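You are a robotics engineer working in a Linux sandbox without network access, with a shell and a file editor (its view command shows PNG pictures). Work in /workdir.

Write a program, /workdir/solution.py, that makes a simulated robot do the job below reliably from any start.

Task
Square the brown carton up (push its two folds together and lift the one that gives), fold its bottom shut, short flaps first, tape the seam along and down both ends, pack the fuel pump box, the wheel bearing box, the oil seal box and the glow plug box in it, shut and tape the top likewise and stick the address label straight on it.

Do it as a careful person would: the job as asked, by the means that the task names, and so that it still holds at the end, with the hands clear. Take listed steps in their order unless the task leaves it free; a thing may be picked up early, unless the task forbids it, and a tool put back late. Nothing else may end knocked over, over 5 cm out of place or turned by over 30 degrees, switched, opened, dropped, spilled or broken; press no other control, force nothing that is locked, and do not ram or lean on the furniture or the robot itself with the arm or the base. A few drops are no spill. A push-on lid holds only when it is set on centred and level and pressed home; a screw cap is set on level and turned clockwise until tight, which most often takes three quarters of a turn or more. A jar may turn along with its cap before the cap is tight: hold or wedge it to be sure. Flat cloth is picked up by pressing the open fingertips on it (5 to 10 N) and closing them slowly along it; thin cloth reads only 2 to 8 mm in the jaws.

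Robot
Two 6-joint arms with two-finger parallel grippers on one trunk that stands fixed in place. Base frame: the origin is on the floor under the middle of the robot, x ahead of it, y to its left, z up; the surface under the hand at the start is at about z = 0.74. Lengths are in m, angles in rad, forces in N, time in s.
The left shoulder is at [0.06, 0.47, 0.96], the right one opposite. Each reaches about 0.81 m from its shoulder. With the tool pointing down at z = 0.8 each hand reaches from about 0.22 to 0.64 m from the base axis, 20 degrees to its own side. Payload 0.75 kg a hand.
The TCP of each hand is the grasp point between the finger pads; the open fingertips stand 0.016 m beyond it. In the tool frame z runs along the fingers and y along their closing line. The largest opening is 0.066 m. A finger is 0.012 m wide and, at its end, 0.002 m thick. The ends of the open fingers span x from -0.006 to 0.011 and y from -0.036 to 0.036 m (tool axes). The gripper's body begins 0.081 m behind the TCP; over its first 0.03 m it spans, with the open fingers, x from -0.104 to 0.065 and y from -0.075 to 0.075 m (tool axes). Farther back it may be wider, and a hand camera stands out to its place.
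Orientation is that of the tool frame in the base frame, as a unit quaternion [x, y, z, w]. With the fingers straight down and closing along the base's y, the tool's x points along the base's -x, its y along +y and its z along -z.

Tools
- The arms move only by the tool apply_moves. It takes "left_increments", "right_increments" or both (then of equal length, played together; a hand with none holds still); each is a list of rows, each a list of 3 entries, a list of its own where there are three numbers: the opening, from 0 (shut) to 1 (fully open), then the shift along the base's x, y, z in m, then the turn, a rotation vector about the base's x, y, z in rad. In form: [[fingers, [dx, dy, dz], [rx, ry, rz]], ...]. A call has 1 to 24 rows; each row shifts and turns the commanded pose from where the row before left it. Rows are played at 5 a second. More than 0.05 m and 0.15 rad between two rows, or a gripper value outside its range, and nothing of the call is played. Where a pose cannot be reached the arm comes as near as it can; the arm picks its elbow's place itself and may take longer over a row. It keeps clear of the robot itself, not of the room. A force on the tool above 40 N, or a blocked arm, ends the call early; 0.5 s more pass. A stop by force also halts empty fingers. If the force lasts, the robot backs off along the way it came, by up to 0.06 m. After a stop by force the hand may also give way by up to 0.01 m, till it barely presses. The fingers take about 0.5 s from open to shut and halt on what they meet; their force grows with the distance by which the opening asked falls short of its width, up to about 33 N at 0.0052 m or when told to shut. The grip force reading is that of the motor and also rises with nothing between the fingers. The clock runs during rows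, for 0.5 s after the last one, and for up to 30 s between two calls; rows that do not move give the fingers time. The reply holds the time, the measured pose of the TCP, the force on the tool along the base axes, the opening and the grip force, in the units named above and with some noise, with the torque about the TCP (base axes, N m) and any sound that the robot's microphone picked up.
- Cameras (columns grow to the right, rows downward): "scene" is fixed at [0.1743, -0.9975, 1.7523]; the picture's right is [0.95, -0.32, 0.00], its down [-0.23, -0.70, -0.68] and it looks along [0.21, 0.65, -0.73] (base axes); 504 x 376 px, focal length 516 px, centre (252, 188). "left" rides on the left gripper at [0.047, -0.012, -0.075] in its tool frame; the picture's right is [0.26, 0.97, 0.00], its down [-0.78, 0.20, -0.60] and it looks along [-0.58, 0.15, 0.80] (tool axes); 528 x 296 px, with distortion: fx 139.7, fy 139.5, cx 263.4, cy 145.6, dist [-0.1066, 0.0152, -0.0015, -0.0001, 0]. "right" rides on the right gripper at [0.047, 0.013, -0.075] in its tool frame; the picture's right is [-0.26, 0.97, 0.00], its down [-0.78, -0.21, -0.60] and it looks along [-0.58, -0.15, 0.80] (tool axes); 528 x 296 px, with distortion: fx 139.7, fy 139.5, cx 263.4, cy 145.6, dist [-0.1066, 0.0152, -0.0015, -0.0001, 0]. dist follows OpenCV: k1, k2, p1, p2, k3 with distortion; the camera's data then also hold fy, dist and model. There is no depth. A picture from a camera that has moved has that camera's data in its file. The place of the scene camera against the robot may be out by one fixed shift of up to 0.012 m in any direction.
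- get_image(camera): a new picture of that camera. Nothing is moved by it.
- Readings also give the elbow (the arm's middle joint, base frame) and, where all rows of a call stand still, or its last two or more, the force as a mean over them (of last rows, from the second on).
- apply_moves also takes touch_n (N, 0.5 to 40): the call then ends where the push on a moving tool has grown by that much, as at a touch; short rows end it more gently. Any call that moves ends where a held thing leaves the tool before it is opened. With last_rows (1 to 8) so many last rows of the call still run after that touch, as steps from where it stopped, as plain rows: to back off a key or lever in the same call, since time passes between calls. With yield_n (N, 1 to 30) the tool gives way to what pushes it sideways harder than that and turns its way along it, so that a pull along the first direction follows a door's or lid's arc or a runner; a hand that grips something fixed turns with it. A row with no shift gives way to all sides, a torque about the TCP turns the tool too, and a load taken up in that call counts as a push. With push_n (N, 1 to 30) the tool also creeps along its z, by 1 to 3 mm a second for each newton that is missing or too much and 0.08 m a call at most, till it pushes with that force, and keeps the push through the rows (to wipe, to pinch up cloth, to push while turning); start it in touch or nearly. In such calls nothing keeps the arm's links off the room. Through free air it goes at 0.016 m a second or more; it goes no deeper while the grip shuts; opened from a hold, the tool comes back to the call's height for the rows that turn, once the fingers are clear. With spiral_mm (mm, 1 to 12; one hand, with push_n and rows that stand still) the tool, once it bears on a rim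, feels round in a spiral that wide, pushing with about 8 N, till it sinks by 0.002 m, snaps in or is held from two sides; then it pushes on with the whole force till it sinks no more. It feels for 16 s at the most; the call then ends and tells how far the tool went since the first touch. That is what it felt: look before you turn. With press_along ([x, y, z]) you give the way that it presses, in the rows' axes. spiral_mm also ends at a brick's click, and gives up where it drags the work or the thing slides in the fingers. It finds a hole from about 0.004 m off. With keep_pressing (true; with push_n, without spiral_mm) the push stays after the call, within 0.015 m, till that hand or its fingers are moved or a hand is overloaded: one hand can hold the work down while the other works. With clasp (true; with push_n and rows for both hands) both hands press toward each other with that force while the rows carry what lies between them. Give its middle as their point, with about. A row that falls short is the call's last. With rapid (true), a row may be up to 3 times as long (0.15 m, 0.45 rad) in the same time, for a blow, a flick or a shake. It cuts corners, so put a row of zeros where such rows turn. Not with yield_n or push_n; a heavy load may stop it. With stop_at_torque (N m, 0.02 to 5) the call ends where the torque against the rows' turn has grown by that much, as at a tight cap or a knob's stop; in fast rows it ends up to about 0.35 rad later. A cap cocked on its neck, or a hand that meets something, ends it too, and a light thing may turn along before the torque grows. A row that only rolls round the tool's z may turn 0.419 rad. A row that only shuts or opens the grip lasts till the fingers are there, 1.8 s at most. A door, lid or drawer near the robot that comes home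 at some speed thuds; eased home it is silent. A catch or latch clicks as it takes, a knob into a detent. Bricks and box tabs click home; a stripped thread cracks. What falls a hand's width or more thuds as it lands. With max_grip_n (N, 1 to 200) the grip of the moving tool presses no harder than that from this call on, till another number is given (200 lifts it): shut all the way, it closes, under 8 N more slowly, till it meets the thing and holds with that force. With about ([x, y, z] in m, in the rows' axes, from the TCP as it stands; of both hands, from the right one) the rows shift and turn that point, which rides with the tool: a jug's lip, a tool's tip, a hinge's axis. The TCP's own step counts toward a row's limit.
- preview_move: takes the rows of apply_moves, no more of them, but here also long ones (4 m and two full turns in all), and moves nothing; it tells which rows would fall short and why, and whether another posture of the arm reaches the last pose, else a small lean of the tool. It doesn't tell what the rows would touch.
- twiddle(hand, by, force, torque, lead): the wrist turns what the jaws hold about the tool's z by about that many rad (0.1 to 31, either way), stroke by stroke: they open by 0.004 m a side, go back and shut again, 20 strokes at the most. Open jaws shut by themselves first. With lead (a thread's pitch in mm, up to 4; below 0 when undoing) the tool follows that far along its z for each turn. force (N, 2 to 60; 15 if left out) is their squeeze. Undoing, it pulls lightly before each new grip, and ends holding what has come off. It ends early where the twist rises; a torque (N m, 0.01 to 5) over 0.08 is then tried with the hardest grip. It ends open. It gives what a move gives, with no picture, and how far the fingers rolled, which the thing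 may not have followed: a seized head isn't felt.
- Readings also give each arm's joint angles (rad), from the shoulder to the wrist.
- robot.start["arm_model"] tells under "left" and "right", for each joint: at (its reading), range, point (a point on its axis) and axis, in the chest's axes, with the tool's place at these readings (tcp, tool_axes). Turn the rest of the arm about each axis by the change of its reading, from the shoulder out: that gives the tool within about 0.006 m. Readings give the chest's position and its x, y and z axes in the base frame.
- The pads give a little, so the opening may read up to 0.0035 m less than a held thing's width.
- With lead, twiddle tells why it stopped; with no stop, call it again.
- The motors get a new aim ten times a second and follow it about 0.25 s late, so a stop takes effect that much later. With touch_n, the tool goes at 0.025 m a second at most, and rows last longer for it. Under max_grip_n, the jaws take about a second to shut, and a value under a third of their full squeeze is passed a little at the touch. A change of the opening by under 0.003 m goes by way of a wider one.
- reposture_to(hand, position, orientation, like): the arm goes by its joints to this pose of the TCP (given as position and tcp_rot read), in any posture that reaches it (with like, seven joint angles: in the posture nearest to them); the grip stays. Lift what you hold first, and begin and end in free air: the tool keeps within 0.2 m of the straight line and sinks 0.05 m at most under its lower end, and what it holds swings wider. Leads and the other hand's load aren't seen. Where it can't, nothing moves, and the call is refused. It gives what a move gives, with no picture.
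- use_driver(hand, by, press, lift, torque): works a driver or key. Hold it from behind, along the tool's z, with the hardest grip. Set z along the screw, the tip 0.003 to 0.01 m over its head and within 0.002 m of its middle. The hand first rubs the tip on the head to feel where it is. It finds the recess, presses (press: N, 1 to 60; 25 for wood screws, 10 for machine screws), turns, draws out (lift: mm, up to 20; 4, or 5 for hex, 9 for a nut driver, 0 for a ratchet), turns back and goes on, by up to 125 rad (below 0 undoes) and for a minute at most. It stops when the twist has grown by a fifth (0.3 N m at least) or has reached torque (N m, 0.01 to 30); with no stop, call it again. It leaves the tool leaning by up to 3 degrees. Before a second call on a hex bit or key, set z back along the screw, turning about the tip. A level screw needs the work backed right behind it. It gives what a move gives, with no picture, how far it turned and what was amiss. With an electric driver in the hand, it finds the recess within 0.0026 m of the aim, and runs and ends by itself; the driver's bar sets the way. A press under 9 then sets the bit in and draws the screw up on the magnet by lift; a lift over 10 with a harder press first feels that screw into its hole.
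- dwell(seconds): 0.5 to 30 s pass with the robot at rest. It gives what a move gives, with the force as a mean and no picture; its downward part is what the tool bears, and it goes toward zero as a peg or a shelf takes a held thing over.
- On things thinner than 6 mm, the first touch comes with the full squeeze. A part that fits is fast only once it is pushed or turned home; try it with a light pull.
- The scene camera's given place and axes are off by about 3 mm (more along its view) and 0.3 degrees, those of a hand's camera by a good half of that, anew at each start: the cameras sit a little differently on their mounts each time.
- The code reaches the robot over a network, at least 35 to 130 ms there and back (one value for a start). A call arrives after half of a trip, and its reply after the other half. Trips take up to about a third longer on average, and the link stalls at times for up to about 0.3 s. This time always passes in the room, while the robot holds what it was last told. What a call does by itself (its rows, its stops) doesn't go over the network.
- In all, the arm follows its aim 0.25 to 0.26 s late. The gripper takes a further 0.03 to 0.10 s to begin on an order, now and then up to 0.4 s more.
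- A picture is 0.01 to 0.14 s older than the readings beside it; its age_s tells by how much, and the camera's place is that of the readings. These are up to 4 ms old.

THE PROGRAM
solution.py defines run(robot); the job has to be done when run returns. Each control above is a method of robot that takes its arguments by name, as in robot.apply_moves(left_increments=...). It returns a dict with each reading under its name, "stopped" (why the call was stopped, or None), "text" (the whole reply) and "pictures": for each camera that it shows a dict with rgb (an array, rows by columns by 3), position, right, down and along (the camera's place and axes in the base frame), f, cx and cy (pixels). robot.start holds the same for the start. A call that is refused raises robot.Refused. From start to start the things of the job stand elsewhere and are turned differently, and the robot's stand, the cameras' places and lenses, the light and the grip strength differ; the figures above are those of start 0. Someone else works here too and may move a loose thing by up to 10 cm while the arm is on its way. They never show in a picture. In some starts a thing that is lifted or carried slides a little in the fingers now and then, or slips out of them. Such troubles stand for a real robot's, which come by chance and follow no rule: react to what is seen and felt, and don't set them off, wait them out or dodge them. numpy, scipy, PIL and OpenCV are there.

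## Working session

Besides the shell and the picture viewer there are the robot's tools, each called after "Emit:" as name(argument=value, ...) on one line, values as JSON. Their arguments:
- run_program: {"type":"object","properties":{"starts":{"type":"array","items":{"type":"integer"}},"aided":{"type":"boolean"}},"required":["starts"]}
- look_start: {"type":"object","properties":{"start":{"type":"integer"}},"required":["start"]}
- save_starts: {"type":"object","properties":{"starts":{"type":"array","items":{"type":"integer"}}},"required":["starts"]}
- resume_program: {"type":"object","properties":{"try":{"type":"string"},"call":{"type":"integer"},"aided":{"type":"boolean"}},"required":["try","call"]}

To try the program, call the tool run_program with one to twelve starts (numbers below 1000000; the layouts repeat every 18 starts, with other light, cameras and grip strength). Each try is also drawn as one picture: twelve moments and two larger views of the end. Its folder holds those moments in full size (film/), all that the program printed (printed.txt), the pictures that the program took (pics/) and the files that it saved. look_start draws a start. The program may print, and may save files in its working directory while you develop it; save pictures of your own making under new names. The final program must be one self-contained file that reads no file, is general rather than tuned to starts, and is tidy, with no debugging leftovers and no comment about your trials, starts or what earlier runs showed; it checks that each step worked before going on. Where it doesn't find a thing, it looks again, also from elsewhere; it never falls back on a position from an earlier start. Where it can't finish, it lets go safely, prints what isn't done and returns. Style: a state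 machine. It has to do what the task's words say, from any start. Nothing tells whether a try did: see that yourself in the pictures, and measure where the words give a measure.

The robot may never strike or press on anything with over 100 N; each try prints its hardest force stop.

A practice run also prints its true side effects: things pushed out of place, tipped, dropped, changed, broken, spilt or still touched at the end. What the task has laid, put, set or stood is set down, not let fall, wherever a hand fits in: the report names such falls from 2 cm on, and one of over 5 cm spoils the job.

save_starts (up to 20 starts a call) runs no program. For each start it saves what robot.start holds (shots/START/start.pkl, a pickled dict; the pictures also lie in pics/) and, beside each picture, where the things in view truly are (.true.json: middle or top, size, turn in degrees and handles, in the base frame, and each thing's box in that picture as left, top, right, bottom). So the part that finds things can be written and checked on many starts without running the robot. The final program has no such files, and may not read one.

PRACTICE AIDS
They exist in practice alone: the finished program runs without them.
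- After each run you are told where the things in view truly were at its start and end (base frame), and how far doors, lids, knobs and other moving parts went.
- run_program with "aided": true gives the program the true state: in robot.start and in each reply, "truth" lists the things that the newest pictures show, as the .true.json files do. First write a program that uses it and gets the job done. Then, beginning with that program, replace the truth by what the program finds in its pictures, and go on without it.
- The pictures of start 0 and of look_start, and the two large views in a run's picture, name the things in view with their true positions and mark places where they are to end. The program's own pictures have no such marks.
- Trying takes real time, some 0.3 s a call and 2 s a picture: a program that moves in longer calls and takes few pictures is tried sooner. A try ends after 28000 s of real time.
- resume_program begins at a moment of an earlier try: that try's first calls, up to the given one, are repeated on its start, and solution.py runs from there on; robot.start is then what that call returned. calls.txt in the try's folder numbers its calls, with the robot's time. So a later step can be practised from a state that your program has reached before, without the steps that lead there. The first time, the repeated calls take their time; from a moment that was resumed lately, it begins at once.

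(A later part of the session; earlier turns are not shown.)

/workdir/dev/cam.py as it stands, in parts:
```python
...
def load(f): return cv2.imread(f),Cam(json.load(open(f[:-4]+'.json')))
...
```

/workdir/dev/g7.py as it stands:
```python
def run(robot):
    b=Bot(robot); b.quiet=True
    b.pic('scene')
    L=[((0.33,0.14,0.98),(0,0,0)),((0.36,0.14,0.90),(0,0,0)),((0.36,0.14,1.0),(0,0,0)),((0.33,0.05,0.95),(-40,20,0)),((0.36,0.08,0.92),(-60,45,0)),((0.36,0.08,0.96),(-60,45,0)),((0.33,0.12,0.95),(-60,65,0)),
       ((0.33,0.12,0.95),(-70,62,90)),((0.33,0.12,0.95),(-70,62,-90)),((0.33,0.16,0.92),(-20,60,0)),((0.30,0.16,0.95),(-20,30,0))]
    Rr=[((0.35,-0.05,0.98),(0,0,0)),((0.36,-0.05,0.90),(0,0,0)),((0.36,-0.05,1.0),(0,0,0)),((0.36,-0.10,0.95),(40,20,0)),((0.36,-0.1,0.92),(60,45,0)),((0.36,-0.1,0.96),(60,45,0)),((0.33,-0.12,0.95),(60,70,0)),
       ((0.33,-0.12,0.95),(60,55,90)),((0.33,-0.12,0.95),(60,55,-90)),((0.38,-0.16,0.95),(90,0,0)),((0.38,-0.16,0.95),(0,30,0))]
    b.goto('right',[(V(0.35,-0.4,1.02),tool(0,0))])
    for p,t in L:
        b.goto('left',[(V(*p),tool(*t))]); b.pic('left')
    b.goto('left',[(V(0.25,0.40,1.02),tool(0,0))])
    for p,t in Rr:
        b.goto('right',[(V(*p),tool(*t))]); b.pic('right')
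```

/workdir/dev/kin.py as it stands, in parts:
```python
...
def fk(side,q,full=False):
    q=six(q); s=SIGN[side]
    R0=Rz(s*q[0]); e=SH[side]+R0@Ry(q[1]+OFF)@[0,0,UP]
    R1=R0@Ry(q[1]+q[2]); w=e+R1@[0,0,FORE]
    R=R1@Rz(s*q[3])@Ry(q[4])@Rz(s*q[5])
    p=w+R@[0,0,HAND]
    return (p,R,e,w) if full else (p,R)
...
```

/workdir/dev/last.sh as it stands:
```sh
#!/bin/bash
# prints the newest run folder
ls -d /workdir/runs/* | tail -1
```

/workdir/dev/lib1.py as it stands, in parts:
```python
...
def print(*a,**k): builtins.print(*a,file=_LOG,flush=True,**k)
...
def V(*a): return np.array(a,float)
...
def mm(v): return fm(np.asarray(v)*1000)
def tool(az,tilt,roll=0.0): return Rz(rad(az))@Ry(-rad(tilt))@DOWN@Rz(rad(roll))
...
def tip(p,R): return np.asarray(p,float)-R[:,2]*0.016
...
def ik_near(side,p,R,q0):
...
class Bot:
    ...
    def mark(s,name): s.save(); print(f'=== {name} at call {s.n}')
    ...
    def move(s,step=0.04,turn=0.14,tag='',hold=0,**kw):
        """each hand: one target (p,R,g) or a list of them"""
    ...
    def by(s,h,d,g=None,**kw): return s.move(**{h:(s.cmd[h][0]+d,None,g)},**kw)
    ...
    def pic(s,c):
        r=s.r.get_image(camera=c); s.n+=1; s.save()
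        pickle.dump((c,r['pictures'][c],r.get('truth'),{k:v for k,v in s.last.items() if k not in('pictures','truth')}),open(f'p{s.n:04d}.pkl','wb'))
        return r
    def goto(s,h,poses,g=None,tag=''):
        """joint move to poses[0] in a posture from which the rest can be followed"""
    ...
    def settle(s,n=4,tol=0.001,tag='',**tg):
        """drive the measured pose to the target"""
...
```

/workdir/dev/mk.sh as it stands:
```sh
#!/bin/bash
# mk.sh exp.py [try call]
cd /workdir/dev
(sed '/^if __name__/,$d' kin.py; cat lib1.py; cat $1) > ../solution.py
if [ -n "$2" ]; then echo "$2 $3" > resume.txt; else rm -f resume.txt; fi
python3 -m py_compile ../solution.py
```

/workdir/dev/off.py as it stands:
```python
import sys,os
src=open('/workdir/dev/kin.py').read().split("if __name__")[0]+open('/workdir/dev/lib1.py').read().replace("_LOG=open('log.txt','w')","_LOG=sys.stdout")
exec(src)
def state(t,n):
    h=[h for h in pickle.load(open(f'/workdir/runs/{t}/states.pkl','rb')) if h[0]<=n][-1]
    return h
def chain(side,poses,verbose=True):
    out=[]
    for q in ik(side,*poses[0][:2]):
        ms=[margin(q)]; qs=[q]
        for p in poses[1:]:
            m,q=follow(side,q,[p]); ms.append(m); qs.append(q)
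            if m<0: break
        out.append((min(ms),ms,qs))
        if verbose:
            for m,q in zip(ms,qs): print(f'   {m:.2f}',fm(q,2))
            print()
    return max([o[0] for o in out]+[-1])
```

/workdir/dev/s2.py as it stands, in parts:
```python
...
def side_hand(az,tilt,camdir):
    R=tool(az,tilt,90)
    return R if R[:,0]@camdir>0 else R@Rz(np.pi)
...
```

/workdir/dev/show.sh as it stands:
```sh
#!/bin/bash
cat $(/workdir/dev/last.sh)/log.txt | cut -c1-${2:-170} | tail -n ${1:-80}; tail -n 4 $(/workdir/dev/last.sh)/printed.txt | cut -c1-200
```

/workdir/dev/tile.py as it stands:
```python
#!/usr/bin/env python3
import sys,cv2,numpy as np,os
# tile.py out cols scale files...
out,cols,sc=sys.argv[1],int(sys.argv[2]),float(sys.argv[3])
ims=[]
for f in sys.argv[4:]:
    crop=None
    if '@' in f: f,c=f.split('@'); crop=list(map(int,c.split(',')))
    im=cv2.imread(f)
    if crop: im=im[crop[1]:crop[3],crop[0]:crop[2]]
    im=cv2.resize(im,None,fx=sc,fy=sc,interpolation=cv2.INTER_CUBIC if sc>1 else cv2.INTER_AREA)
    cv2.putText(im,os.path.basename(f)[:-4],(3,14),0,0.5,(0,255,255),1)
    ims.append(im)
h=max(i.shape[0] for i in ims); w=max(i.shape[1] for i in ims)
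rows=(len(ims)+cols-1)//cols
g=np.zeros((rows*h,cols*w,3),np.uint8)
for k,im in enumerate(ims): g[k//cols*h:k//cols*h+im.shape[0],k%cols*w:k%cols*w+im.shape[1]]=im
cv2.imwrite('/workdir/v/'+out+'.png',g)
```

```bash
cd /workdir/dev; python3 - <<'E'
import pickle,glob
d={}
for f in sorted(glob.glob('../runs/050_start1/p0*.pkl')):
    for t in pickle.load(open(f,'rb'))[2]: d[t['name']]=t
for n in d:
    if 'label' in n or 'gun' in n or 'leaf' in n: print(d[n])
E
python3 - <<'E'
s=open('/workdir/dev/lib1.py').read()
s+='''
DQ={'left':rad([1.8,1.0,-0.8,-3.9,-0.7,-0.1]),'right':rad([0.5,0.5,-0.6,-0.5,-0.8,-1.8])}
def cmdpose(h,p,R,q):
    q=ik_near(h,p,R,q); return fk(h,q-DQ[h])
def truepose(b,h): return fk(h,b.q(h)+DQ[h])
'''
open('/workdir/dev/lib1.py','w').write(s)
E
cat s2.py > g7.py; cat >> g7.py <<'E'
def lab(b,tag,cams=('scene','left','right')):
    d={}
    for c in cams: d.update({t['name']:t for t in b.pic(c).get('truth',[])})
    t=d.get('address label'); print('   LABEL',tag,t and (t['centre'],t['yaw'],t['tilt'],t['size']),'tcp',mm(truepose(b,'left')[0]))
def run(robot):
    b=Bot(robot)
    b.goto('right',[(V(0.45,-0.03,0.86),tool(70,75,180))],1.0)
    R=side_hand(0,60,Y); E=V(0.503,0.133,0.815)
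    P=lambda d,z=0: cmdpose('left',tip(E+X*d+Z*z,R),R,b.q('left'))
    b.goto('left',[(tip(E-X*0.03+Z*0.05,R),R),(tip(E+X*0.02,R),R),(tip(E+Z*0.15,R),R)],0.35)
    b.move(left=P(-0.02)); b.settle(left=P(-0.02),n=3); lab(b,'before')
    b.by('left',X*0.033,step=0.006); b.settle(left=P(0.014),n=2); lab(b,'in'); b.mark('in')
    b.move(left=(None,None,0.0),hold=3); lab(b,'shut')
    b.by('left',Z*0.03,step=0.005); lab(b,'up')
    b.by('left',Z*0.04-X*0.02,step=0.005); lab(b,'up')
    b.by('left',Z*0.05-X*0.06,step=0.01); lab(b,'up'); b.mark('got')
E
./mk.sh g7.py; rm -f ../v/a.png
```

```text
{'name': 'address label', 'centre': [0.56, 0.133, 0.815], 'size': [0.076, 0.114, 0.0], 'yaw': -90.0, 'tilt': 0, 'foot_top_z': [0.814, 0.816]}
{'name': 'red tape gun', 'centre': [0.464, -0.543, 0.769], 'size': [0.307, 0.125, 0.058], 'yaw': 10.0, 'tilt': 0, 'foot_top_z': [0.74, 0.798], 'handles': [[0.375, -0.576, 0.769]]}
{'name': 'label feeder', 'centre': [0.586, 0.133, 0.777], 'size': [0.12, 0.118, 0.075], 'yaw': -90.0, 'tilt': 0, 'foot_top_z': [0.74, 0.815]}
```

Emit:
run_program(starts=[1], aided=true)

```text
start 1: the program ran to its end; ended at 22 s after 31 calls; force stops 0; side effects: sp label is still touched; picture: runs/051_start1/film.png
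truly, at the start (base frame, m): brown carton middle [0.425, -0.127, 0.742], turned -90.0 degrees; fuel pump box middle [0.378, 0.225, 0.76], turned -78.0 degrees; brown carton inside top [0.38, -0.127, 0.818], turned -90.0 degrees; wheel bearing box middle [0.574, 0.017, 0.752], turned 171.0 degrees; oil seal box middle [0.428, 0.103, 0.756], turned -112.0 degrees; glow plug box middle [0.301, 0.192, 0.754], turned -104.0 degrees; address label middle [0.56, 0.133, 0.815], turned -90.0 degrees; brown carton back wall middle [0.425, -0.277, 0.751], turned to 178.0 degrees (shut 90.0, open 0.0); brown carton back top flap middle [0.514, -0.277, 0.751], turned to 0.0 degrees (shut 90.0, open 0.0); brown carton back bottom flap middle [0.336, -0.277, 0.751], turned to 0.0 degrees (shut 90.0, open 0.0); brown carton front top flap middle [0.514, -0.127, 0.742], turned to 0.0 degrees (shut 90.0, open 0.0); brown carton left wall middle [0.425, -0.092, 0.748], turned to 2.0 degrees (shut 90.0, open 0.0); brown carton left top flap middle [0.51, -0.092, 0.748], turned to 0.0 degrees (shut 90.0, open 0.0); brown carton front bottom flap middle [0.336, -0.127, 0.742], turned to 0.0 degrees (shut 90.0, open 0.0); brown carton left bottom flap middle [0.34, -0.092, 0.748], turned to 0.0 degrees (shut 90.0, open 0.0); red tape gun middle [0.464, -0.543, 0.769], turned 10.0 degrees
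truly, at the end (base frame, m): brown carton middle [0.425, -0.127, 0.742], turned -90.0 degrees; fuel pump box middle [0.378, 0.225, 0.76], turned -78.0 degrees; wheel bearing box middle [0.574, 0.017, 0.752], turned 171.0 degrees; oil seal box middle [0.428, 0.103, 0.756], turned -112.0 degrees; glow plug box middle [0.301, 0.192, 0.754], turned -104.0 degrees; address label middle [0.476, 0.135, 0.905], turned -90.0 degrees; brown carton left wall middle [0.425, -0.092, 0.748], turned to 2.0 degrees (shut 90.0, open 0.0); brown carton left top flap middle [0.51, -0.092, 0.748], turned to 0.0 degrees (shut 90.0, open 0.0); brown carton left bottom flap middle [0.34, -0.092, 0.748], turned to 0.0 degrees (shut 90.0, open 0.0); brown carton front top flap middle [0.514, -0.127, 0.742], turned to 0.0 degrees (shut 90.0, open 0.0); brown carton front bottom flap middle [0.336, -0.127, 0.742], turned to 0.0 degrees (shut 90.0, open 0.0); label feeder middle [0.586, 0.133, 0.777], turned -90.0 degrees; brown carton back wall middle [0.425, -0.277, 0.751], turned to 178.0 degrees (shut 90.0, open 0.0); brown carton back bottom flap middle [0.336, -0.277, 0.751], turned to 0.0 degrees (shut 90.0, open 0.0); leaflet middle [0.799, -0.202, 0.873], turned -90.0 degrees
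truly, parts that move: brown carton back wall turns from 90 (shut) to 0 (open) degrees: 178 at the start, 178 to 178 on the way, 178 at the end; brown carton back top flap turns from 90 (shut) to 0 (open) degrees: 0 at the start, 0 to 0 on the way, 0 at the end; brown carton back bottom flap turns from 90 (shut) to 0 (open) degrees: 0 at the start, 0 to 0 on the way, 0 at the end; brown carton front top flap turns from 90 (shut) to 0 (open) degrees: 0 at the start, 0 to 0 on the way, 0 at the end; brown carton left wall turns from 90 (shut) to 0 (open) degrees: 2 at the start, 2 to 2 on the way, 2 at the end; brown carton left top flap turns from 90 (shut) to 0 (open) degrees: 0 at the start, 0 to 0 on the way, 0 at the end; brown carton front bottom flap turns from 90 (shut) to 0 (open) degrees: 0 at the start, 0 to 0 on the way, 0 at the end; brown carton left bottom flap turns from 90 (shut) to 0 (open) degrees: 0 at the start, 0 to 0 on the way, 0 at the end
```

```bash
cd /workdir/dev; ./show.sh; d=$(./last.sh); python3 tile.py a 6 1.2 $(ls $d/pics/*scene.png | tail -6| sed 's/$/@110,100,330,300/') $(ls $d/pics/*left.png | tail -6| sed 's/$/@150,10,370,210/') $(ls $d/pics/*right.png | tail -6| sed 's/$/@150,0,370,200/')
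```

```text
 #1 r J (451,-33,854) e(1,-3,-5) q(0.67,0.70,1.82,2.35,0.80,0.45) margin 0.36
 #2 l J (460,137,868) e(1,4,-5) q(0.97,0.53,1.87,-1.57,0.81,0.66) margin 0.36
 #3 l (459,137,866) e(-1,4,-7) r(1,1,0) F(-1,0,0) w23.2 
 #4 l (470,159,815) e(-6,3,-9) r(1,1,-0) F(-2,1,2) w23.2 
 #7 l settled 2 off(1,2,-4) r(1,1,-0) F(2,-2,-2)
   LABEL before ([0.56, 0.133, 0.815], -90.0, 0, [0.076, 0.114, 0.0]) tcp (471,135,818)
 #11 l (508,156,830) e(-5,2,-9) r(1,1,-0) F(-2,2,1) w23.2 
 #12 l settled 1 off(-1,-1,1) r(0,0,-0) F(-3,2,1)
   LABEL in ([0.56, 0.133, 0.815], -90.0, 0, [0.076, 0.114, 0.0]) tcp (503,132,823)
=== in at call 15
 #16 l (512,156,833) e(-2,1,-0) r(1,-0,0) F(-6,4,10) w0.0 
   LABEL shut ([0.562, 0.133, 0.824], -90.0, 0, [0.076, 0.114, 0.0]) tcp (507,131,833)
 #20 l (512,157,845) e(-2,3,-19) r(1,2,0) F(2,-1,-2) w0.0 
   LABEL up ([0.561, 0.135, 0.831], -90.0, 14, [0.076, 0.114, 0.0]) tcp (507,134,844)
 #24 l (494,158,885) e(-0,4,-18) r(1,1,0) F(2,-2,-3) w0.0 
   LABEL up ([0.535, 0.137, 0.851], -90.0, 42, [0.076, 0.114, 0.0]) tcp (490,136,886)
 #28 l (436,157,939) e(1,2,-15) r(1,1,0) F(2,-2,-1) w0.0 
   LABEL up ([0.476, 0.135, 0.905], -90.0, 42, [0.076, 0.114, 0.0]) tcp (432,134,942)
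=== got at call 31
```

View /workdir/v/a.png

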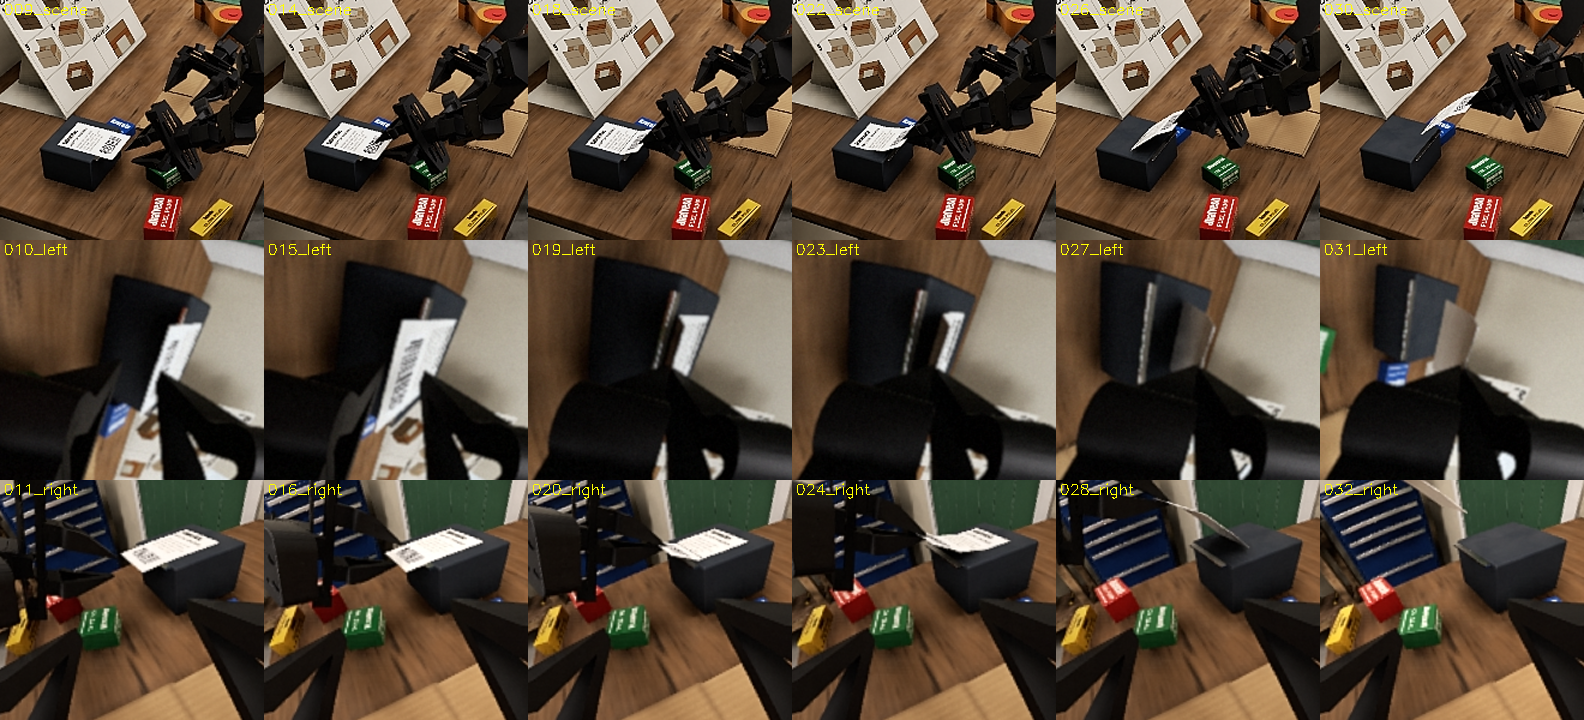

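```bash
cd /workdir/dev; python3 - <<'E'
s=open('g7.py').read()
s=s[:s.index('def run')]+'''def run(robot):
    b=Bot(robot)
    R=side_hand(0,50,Y); E=V(0.39,-0.07,0.75)
    b.goto('right',[(V(0.44,-0.20,0.83),tool(90,60,180))],1.0)
    P=lambda d,z=0: cmdpose('left',tip(E+X*d+Z*z,R),R,b.q('left'))
    b.move(left=[P(0,0.15),P(0.0,0.10)]); b.settle(left=P(0,0.10),n=2); lab(b,'above',('scene','right'))
    for d,z in ((0.012,0.075),(0.0,0.05),(-0.006,0.03),(-0.008,0.015)):
        b.move(left=P(d,z+0.0),step=0.006); b.settle(left=P(d,z),n=1); lab(b,z,('scene','right'))
    b.mark('low')
    b.move(left=(None,None,0.3),hold=3); lab(b,'open',('scene','right'))
    b.by('left',-X*0.02,step=0.005); lab(b,'back',('scene','right'))
    b.by('left',-X*0.04+Z*0.04,step=0.005); lab(b,'back',('scene','right'))
'''
open('g7.py','w').write(s)
E
./mk.sh g7.py 051_start1 31; rm -f ../v/a.png
```

```text
(no output)
```

Emit:
resume_program(try="051_start1", call=31, aided=true)

```text
start 1: the program ran to its end; ended at 45 s after 31 calls; force stops 0; side effects: none; picture: runs/052_start1/film.png
truly, at the start (base frame, m): brown carton middle [0.425, -0.127, 0.742], turned -90.0 degrees; fuel pump box middle [0.378, 0.225, 0.76], turned -78.0 degrees; brown carton inside top [0.38, -0.127, 0.818], turned -90.0 degrees; wheel bearing box middle [0.574, 0.017, 0.752], turned 171.0 degrees; oil seal box middle [0.428, 0.103, 0.756], turned -112.0 degrees; glow plug box middle [0.301, 0.192, 0.754], turned -104.0 degrees; address label middle [0.56, 0.133, 0.815], turned -90.0 degrees; brown carton back wall middle [0.425, -0.277, 0.751], turned to 178.0 degrees (shut 90.0, open 0.0); brown carton back top flap middle [0.514, -0.277, 0.751], turned to 0.0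 degrees (shut 90.0, open 0.0); brown carton back bottom flap middle [0.336, -0.277, 0.751], turned to 0.0 degrees (shut 90.0, open 0.0); brown carton front top flap middle [0.514, -0.127, 0.742], turned to 0.0 degrees (shut 90.0, open 0.0); brown carton left wall middle [0.425, -0.092, 0.748], turned to 2.0 degrees (shut 90.0, open 0.0); brown carton left top flap middle [0.51, -0.092, 0.748], turned to 0.0 degrees (shut 90.0, open 0.0); brown carton front bottom flap middle [0.336, -0.127, 0.742], turned to 0.0 degrees (shut 90.0, open 0.0); brown carton left bottom flap middle [0.34, -0.092, 0.748], turned to 0.0 degrees (shut 90.0, open 0.0); red tape gun middle [0.464, -0.543, 0.769], turned 10.0 degrees
truly, at the end (base frame, m): brown carton middle [0.4, -0.118, 0.742], turned -81.0 degrees; fuel pump box middle [0.378, 0.225, 0.76], turned -78.0 degrees; brown carton inside top [0.356, -0.124, 0.818], turned -81.0 degrees; wheel bearing box middle [0.574, 0.017, 0.752], turned 171.0 degrees; oil seal box middle [0.428, 0.103, 0.756], turned -112.0 degrees; glow plug box middle [0.301, 0.192, 0.754], turned -104.0 degrees; address label middle [0.391, -0.059, 0.75], turned -81.0 degrees; brown carton left bottom flap middle [0.31, -0.096, 0.748], turned to 0.0 degrees (shut 90.0, open 0.0); brown carton front bottom flap middle [0.312, -0.131, 0.742], turned to 0.1 degrees (shut 90.0, open 0.0); brown carton back wall middle [0.422, -0.266, 0.751], turned to 178.0 degrees (shut 90.0, open 0.0); brown carton left wall middle [0.394, -0.083, 0.748], turned to 2.0 degrees (shut 90.0, open 0.0); brown carton back top flap middle [0.51, -0.252, 0.751], turned to 0.0 degrees (shut 90.0, open 0.0); brown carton front top flap middle [0.488, -0.104, 0.742], turned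 to 0.0 degrees (shut 90.0, open 0.0); brown carton back bottom flap middle [0.335, -0.279, 0.751], turned to 0.0 degrees (shut 90.0, open 0.0); brown carton left top flap middle [0.478, -0.07, 0.748], turned to 0.0 degrees (shut 90.0, open 0.0); label feeder middle [0.586, 0.133, 0.777], turned -90.0 degrees
truly, parts that move: brown carton back wall turns from 90 (shut) to 0 (open) degrees: 178 at the start, 178 to 178 on the way, 178 at the end; brown carton back top flap turns from 90 (shut) to 0 (open) degrees: 0 at the start, 0 to 0 on the way, 0 at the end; brown carton back bottom flap turns from 90 (shut) to 0 (open) degrees: 0 at the start, 0 to 0 on the way, 0 at the end; brown carton front top flap turns from 90 (shut) to 0 (open) degrees: 0 at the start, 0 to 0 on the way, 0 at the end; brown carton left wall turns from 90 (shut) to 0 (open) degrees: 2 at the start, 2 to 2 on the way, 2 at the end; brown carton left top flap turns from 90 (shut) to 0 (open) degrees: 0 at the start, 0 to 0 on the way, 0 at the end; brown carton front bottom flap turns from 90 (shut) to 0 (open) degrees: 0 at the start, 0 to 0.1 on the way, 0.1 at the end; brown carton left bottom flap turns from 90 (shut) to 0 (open) degrees: 0 at the start, 0 to 0 on the way, 0 at the end
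```

```bash
cd /workdir/dev; ./show.sh; d=$(./last.sh); python3 tile.py a 4 1.2 $(ls $d/pics/*right.png | tail -8| sed 's/$/@100,0,430,200/')
```

```text
 #32 r J (435,-199,816) e(-5,1,-13) q(0.26,0.63,1.93,1.44,1.00,0.72) margin 0.38
 #33 l (386,-53,850) e(0,3,-7) r(1,1,-0) F(0,0,1) w0.0 
 #35 l settled 1 off(1,2,-3) r(1,0,1) F(-1,4,0)
   LABEL above ([0.42, -0.069, 0.812], -90.0, 51, [0.076, 0.114, 0.0]) tcp (379,-68,856)
 #38 l (392,-52,822) e(-6,3,-11) r(1,1,-0) F(-2,6,0) w0.0 
 #39 l settled 0 off(-1,0,-3) r(1,1,-0) F(-2,4,2)
   LABEL 0.075 ([0.434, -0.072, 0.791], -91.0, 47, [0.076, 0.114, 0.0]) tcp (390,-70,832)
 #42 l (388,-51,800) e(1,4,-8) r(1,1,0) F(1,-1,1) w0.0 
 #43 l settled 0 off(-1,4,-8) r(1,0,0) F(-0,-0,0)
   LABEL 0.05 ([0.431, -0.068, 0.776], -90.0, 26, [0.076, 0.114, 0.0]) tcp (377,-67,802)
 #46 l (382,-50,781) e(1,5,-7) r(1,1,0) F(0,-1,1) w0.0 
 #47 l settled 0 off(0,4,-6) r(1,1,1) F(-1,6,1)
   LABEL 0.03 ([0.429, -0.068, 0.767], -90.0, 11, [0.076, 0.114, 0.0]) tcp (373,-66,783)
 #50 l (381,-52,773) e(3,3,0) r(0,0,0) F(-2,2,7) w0.4 
 #51 l settled 0 off(2,3,-0) r(0,-0,1) F(-2,8,8)
   LABEL 0.015 ([0.429, -0.07, 0.761], -90.0, 1, [0.076, 0.114, 0.0]) tcp (372,-68,774)
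=== low at call 53
 #54 l (379,-52,766) e(2,5,-7) r(1,0,1) F(0,1,3) w20.0 
   LABEL open ([0.424, -0.069, 0.754], -90.0, 2, [0.076, 0.114, 0.0]) tcp (370,-67,767)
 #57 l (370,-49,765) e(13,8,-8) r(1,-0,1) F(4,-5,4) w19.2 
   LABEL back ([0.415, -0.065, 0.754], -88.0, 2, [0.076, 0.114, 0.0]) tcp (361,-65,767)
 #60 l (319,-50,789) e(2,8,-24) r(3,1,0) F(1,-5,-3) w20.0 
   LABEL back ([0.391, -0.059, 0.75], -81.0, 2, [0.076, 0.114, 0.0]) tcp (311,-64,791)
```

View /workdir/v/a.png

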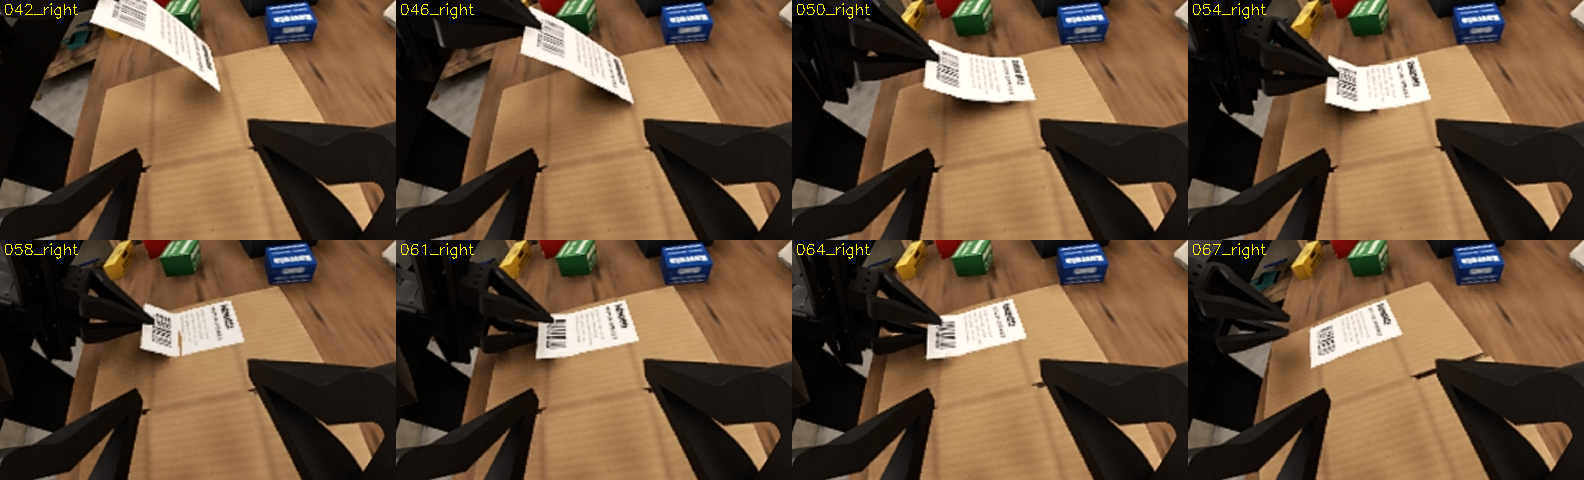

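```bash
cd /workdir/dev; for f in e3 e5 e7; do echo "--- $f"; sed -n '/def run/,$p' $f.py | cut -c1-170 | head -28; done; for r in 004 006 007; do echo == $r; cat ../runs/${r}_start*/printed.txt | cut -c1-150 | tail -8; done
```

```text
--- e3
def run(robot):
    b=Bot(robot)
    x=0.475; yA=0.033; yB=yA-0.22; yC=yB-0.15; xe=x-0.1255; xh=x-0.0505
    RL=tool(-60,45,0); RR=tool(30,60,90)
    yw=yB+0.015
    jmove(b,left=(tip([x+0.0,yA-0.13,0.85],RL),RL,1.0),right=(low([xe-0.01,yw,0.85],RR),RR,1.0))
    b.move(left=(tip([x+0.0,yA-0.13,0.77],RL),),right=(low([xe-0.015,yw,0.755],RR),))
    zl=feel(b,'left'); zr=feel(b,'right')
    b.move(left=(b.cmd['left'][0]-[0,0,0.012],))
    b.move(right=(b.cmd['right'][0]+[0,0,0.006],))
    b.move(right=(b.cmd['right'][0]+[0.022,0,0],),step=0.005)
    b.truth('push')
    b.move(right=(b.cmd['right'][0]+[0.006,0,0.02],),step=0.004); b.truth('up')
    b.pic('right')
    for i in range(4):
        b.move(right=(b.cmd['right'][0]+RR[:,2]*0.02,),step=0.008); b.truth('in')
        b.move(right=(b.cmd['right'][0]+[0,0,0.008],),step=0.008)
    b.pic('right')
    b.move(left=(b.cmd['left'][0]+[0,0,0.08],)); b.truth('free')
    robot.dwell(seconds=5); b.truth('free')
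--- e5
def run(robot):
    b=Bot(robot)
    G=lambda X,Y,z: np.array([0.464,-0.543,0])+Rz(np.radians(10))@[X,Y,z]
    R=tool(10,0); RL=tool(-60,40,0)
    jmove(b,left=(tip([0.42,-0.05,0.85],RL),RL,1.0),right=(G(-0.045,-0.017,0.88),R,1.0))
    b.move(left=(tip([0.42,-0.05,0.75],RL),),right=(G(-0.045,-0.017,0.80),))
    settle(b,'right',G(-0.045,-0.017,0.80),axes=(0,1)); gun(b,'above')
    b.move(right=(b.cmd['right'][0]*[1,1,0]+[0,0,0.762],),step=0.01)
    b.move(right=(None,None,0.0)); gun(b,'gripped'); print(b.last['right_finger_force'])
    b.move(right=(b.cmd['right'][0]+[0,0,0.2],),step=0.015); gun(b,'lifted'); gun(b,'lifted','scene')
    r=robot.dwell(seconds=2); b.n+=1; print(r['right_mean force'],r['right_torque'])
    RH=tool(0,90)
    jmove(b,right=(np.array([0.45,-0.36,1.03]),RH,None,-1)); gun(b,'up'); gun(b,'up','scene'); b.pic('left')
    r=robot.dwell(seconds=2); b.n+=1; print(r['right_mean force'],r['right_torque'])
--- e7
def run(robot):
    b=Bot(robot); b.grip['right']=0.0
    RL=tool(-60,45,0); RG=tool(90,62,180)
    b.cmd['right']=[np.array([0.50,-0.20,1.02]),RG]; b.cmd['left']=[tip([0.43,-0.09,0.735],RL),RL]
    off=RG.T@(np.array([0.481,-0.224,0.814])-[0.502,-0.205,1.007])
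    def to(p,gam,**k):
        R=Ry(-np.radians(gam))@tool(90,66,180)
        b.move(right=(np.array(p)-R@off,R),**k); print('      roller',fm((b.meas('right')[0]+b.meas('right')[1]@off)*1000),'T',fm(b.last['right_torque'],2))
    b.move(left=(tip([0.43,-0.06,0.82],RL),)); b.move(left=(tip([0.43,-0.03,0.82],RL),)); b.move(left=(tip([0.43,-0.04,0.74],RL),))
    for gam,y in((0,-0.2),(-25,-0.21),(40,-0.22)):
        to([0.49,y,0.81],gam); gun(b,'low')
        to([0.49,y,0.77],gam,step=0.01); to([0.49,y,0.762],gam); gun(b,'down')
        to([0.45,y,0.762],gam,step=0.006); to([0.41,y,0.762],gam,step=0.006); gun(b,'drag')
        to([0.41,y,0.82],gam,step=0.01); gun(b,'lift'); b.pic('left')
== 004
   TRUTH 0.045 [brown carton [0.435, -0.127, 0.742] yaw -91.0 tilt 0] bbf=0 btf=0 bw=178 fbf=0 lbf=0 ltf=0 lw=2
 #10 l at (443,-3,768) err (18,32,-2) rot (2,2,0) F (-1,3,4) w 53.2 stopped in row 2 (right hand): the arm was blocked (hand on something outside); th
 #10 r at (434,-390,759) err (9,-58,2) rot (-1,1,-4) F (-1,0,3) w 53.2 stopped in row 2 (right hand): the arm was blocked (hand on something outside);
   TRUTH 0.06 [brown carton [0.441, -0.124, 0.742] yaw -91.0 tilt 0] bbf=0 btf=0 bw=178 fbf=0 lbf=0 ltf=0 lw=2
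 #12 l at (436,-32,776) err (11,8,6) rot (-0,-1,1) F (-2,4,2) w 52.8 
 #12 r at (433,-350,759) err (8,-33,2) rot (-1,-0,-2) F (-4,-18,14) w 53.2 
   TRUTH 0.075 [brown carton [0.449, -0.084, 0.742] yaw -93.0 tilt 0] bbf=0 btf=0 bw=178 fbf=0 lbf=-0 ltf=0 lw=2
......................................................................................................................................................
== 006
 #51 l at (425,-0,761) err (9,15,-3) rot (2,1,1) F (-4,9,7) w 0.0 
 #51 r at (428,-390,757) err (-0,-21,1) rot (-0,-0,-2) F (0,-11,2) w 0.0 
   TRUTH 0.035 [brown carton [0.427, -0.123, 0.742] yaw -89.0 tilt 0] bbf=0 btf=0 bw=178 fbf=0 lbf=0 ltf=0 lw=2 rbf=-0 rw=2
 #53 l at (425,2,761) err (12,21,-3) rot (2,2,1) F (-5,16,9) w 0.0 
 #53 r at (431,-389,757) err (3,-36,1) rot (-1,-0,-4) F (-1,-18,5) w 0.0 
   TRUTH 0.05 [brown carton [0.428, -0.122, 0.742] yaw -89.0 tilt 0] bbf=0 btf=0 bw=178 fbf=0 lbf=0 ltf=0 lw=2 rbf=-0 rw=2
 #55 l at (426,2,762) err (5,6,-2) rot (2,1,1) F (5,-1,4) w 0.0 
 #55 r at (423,-401,759) err (-5,3,3) rot (1,0,-1) F (-0,-0,-1) w 0.0 
== 007
```

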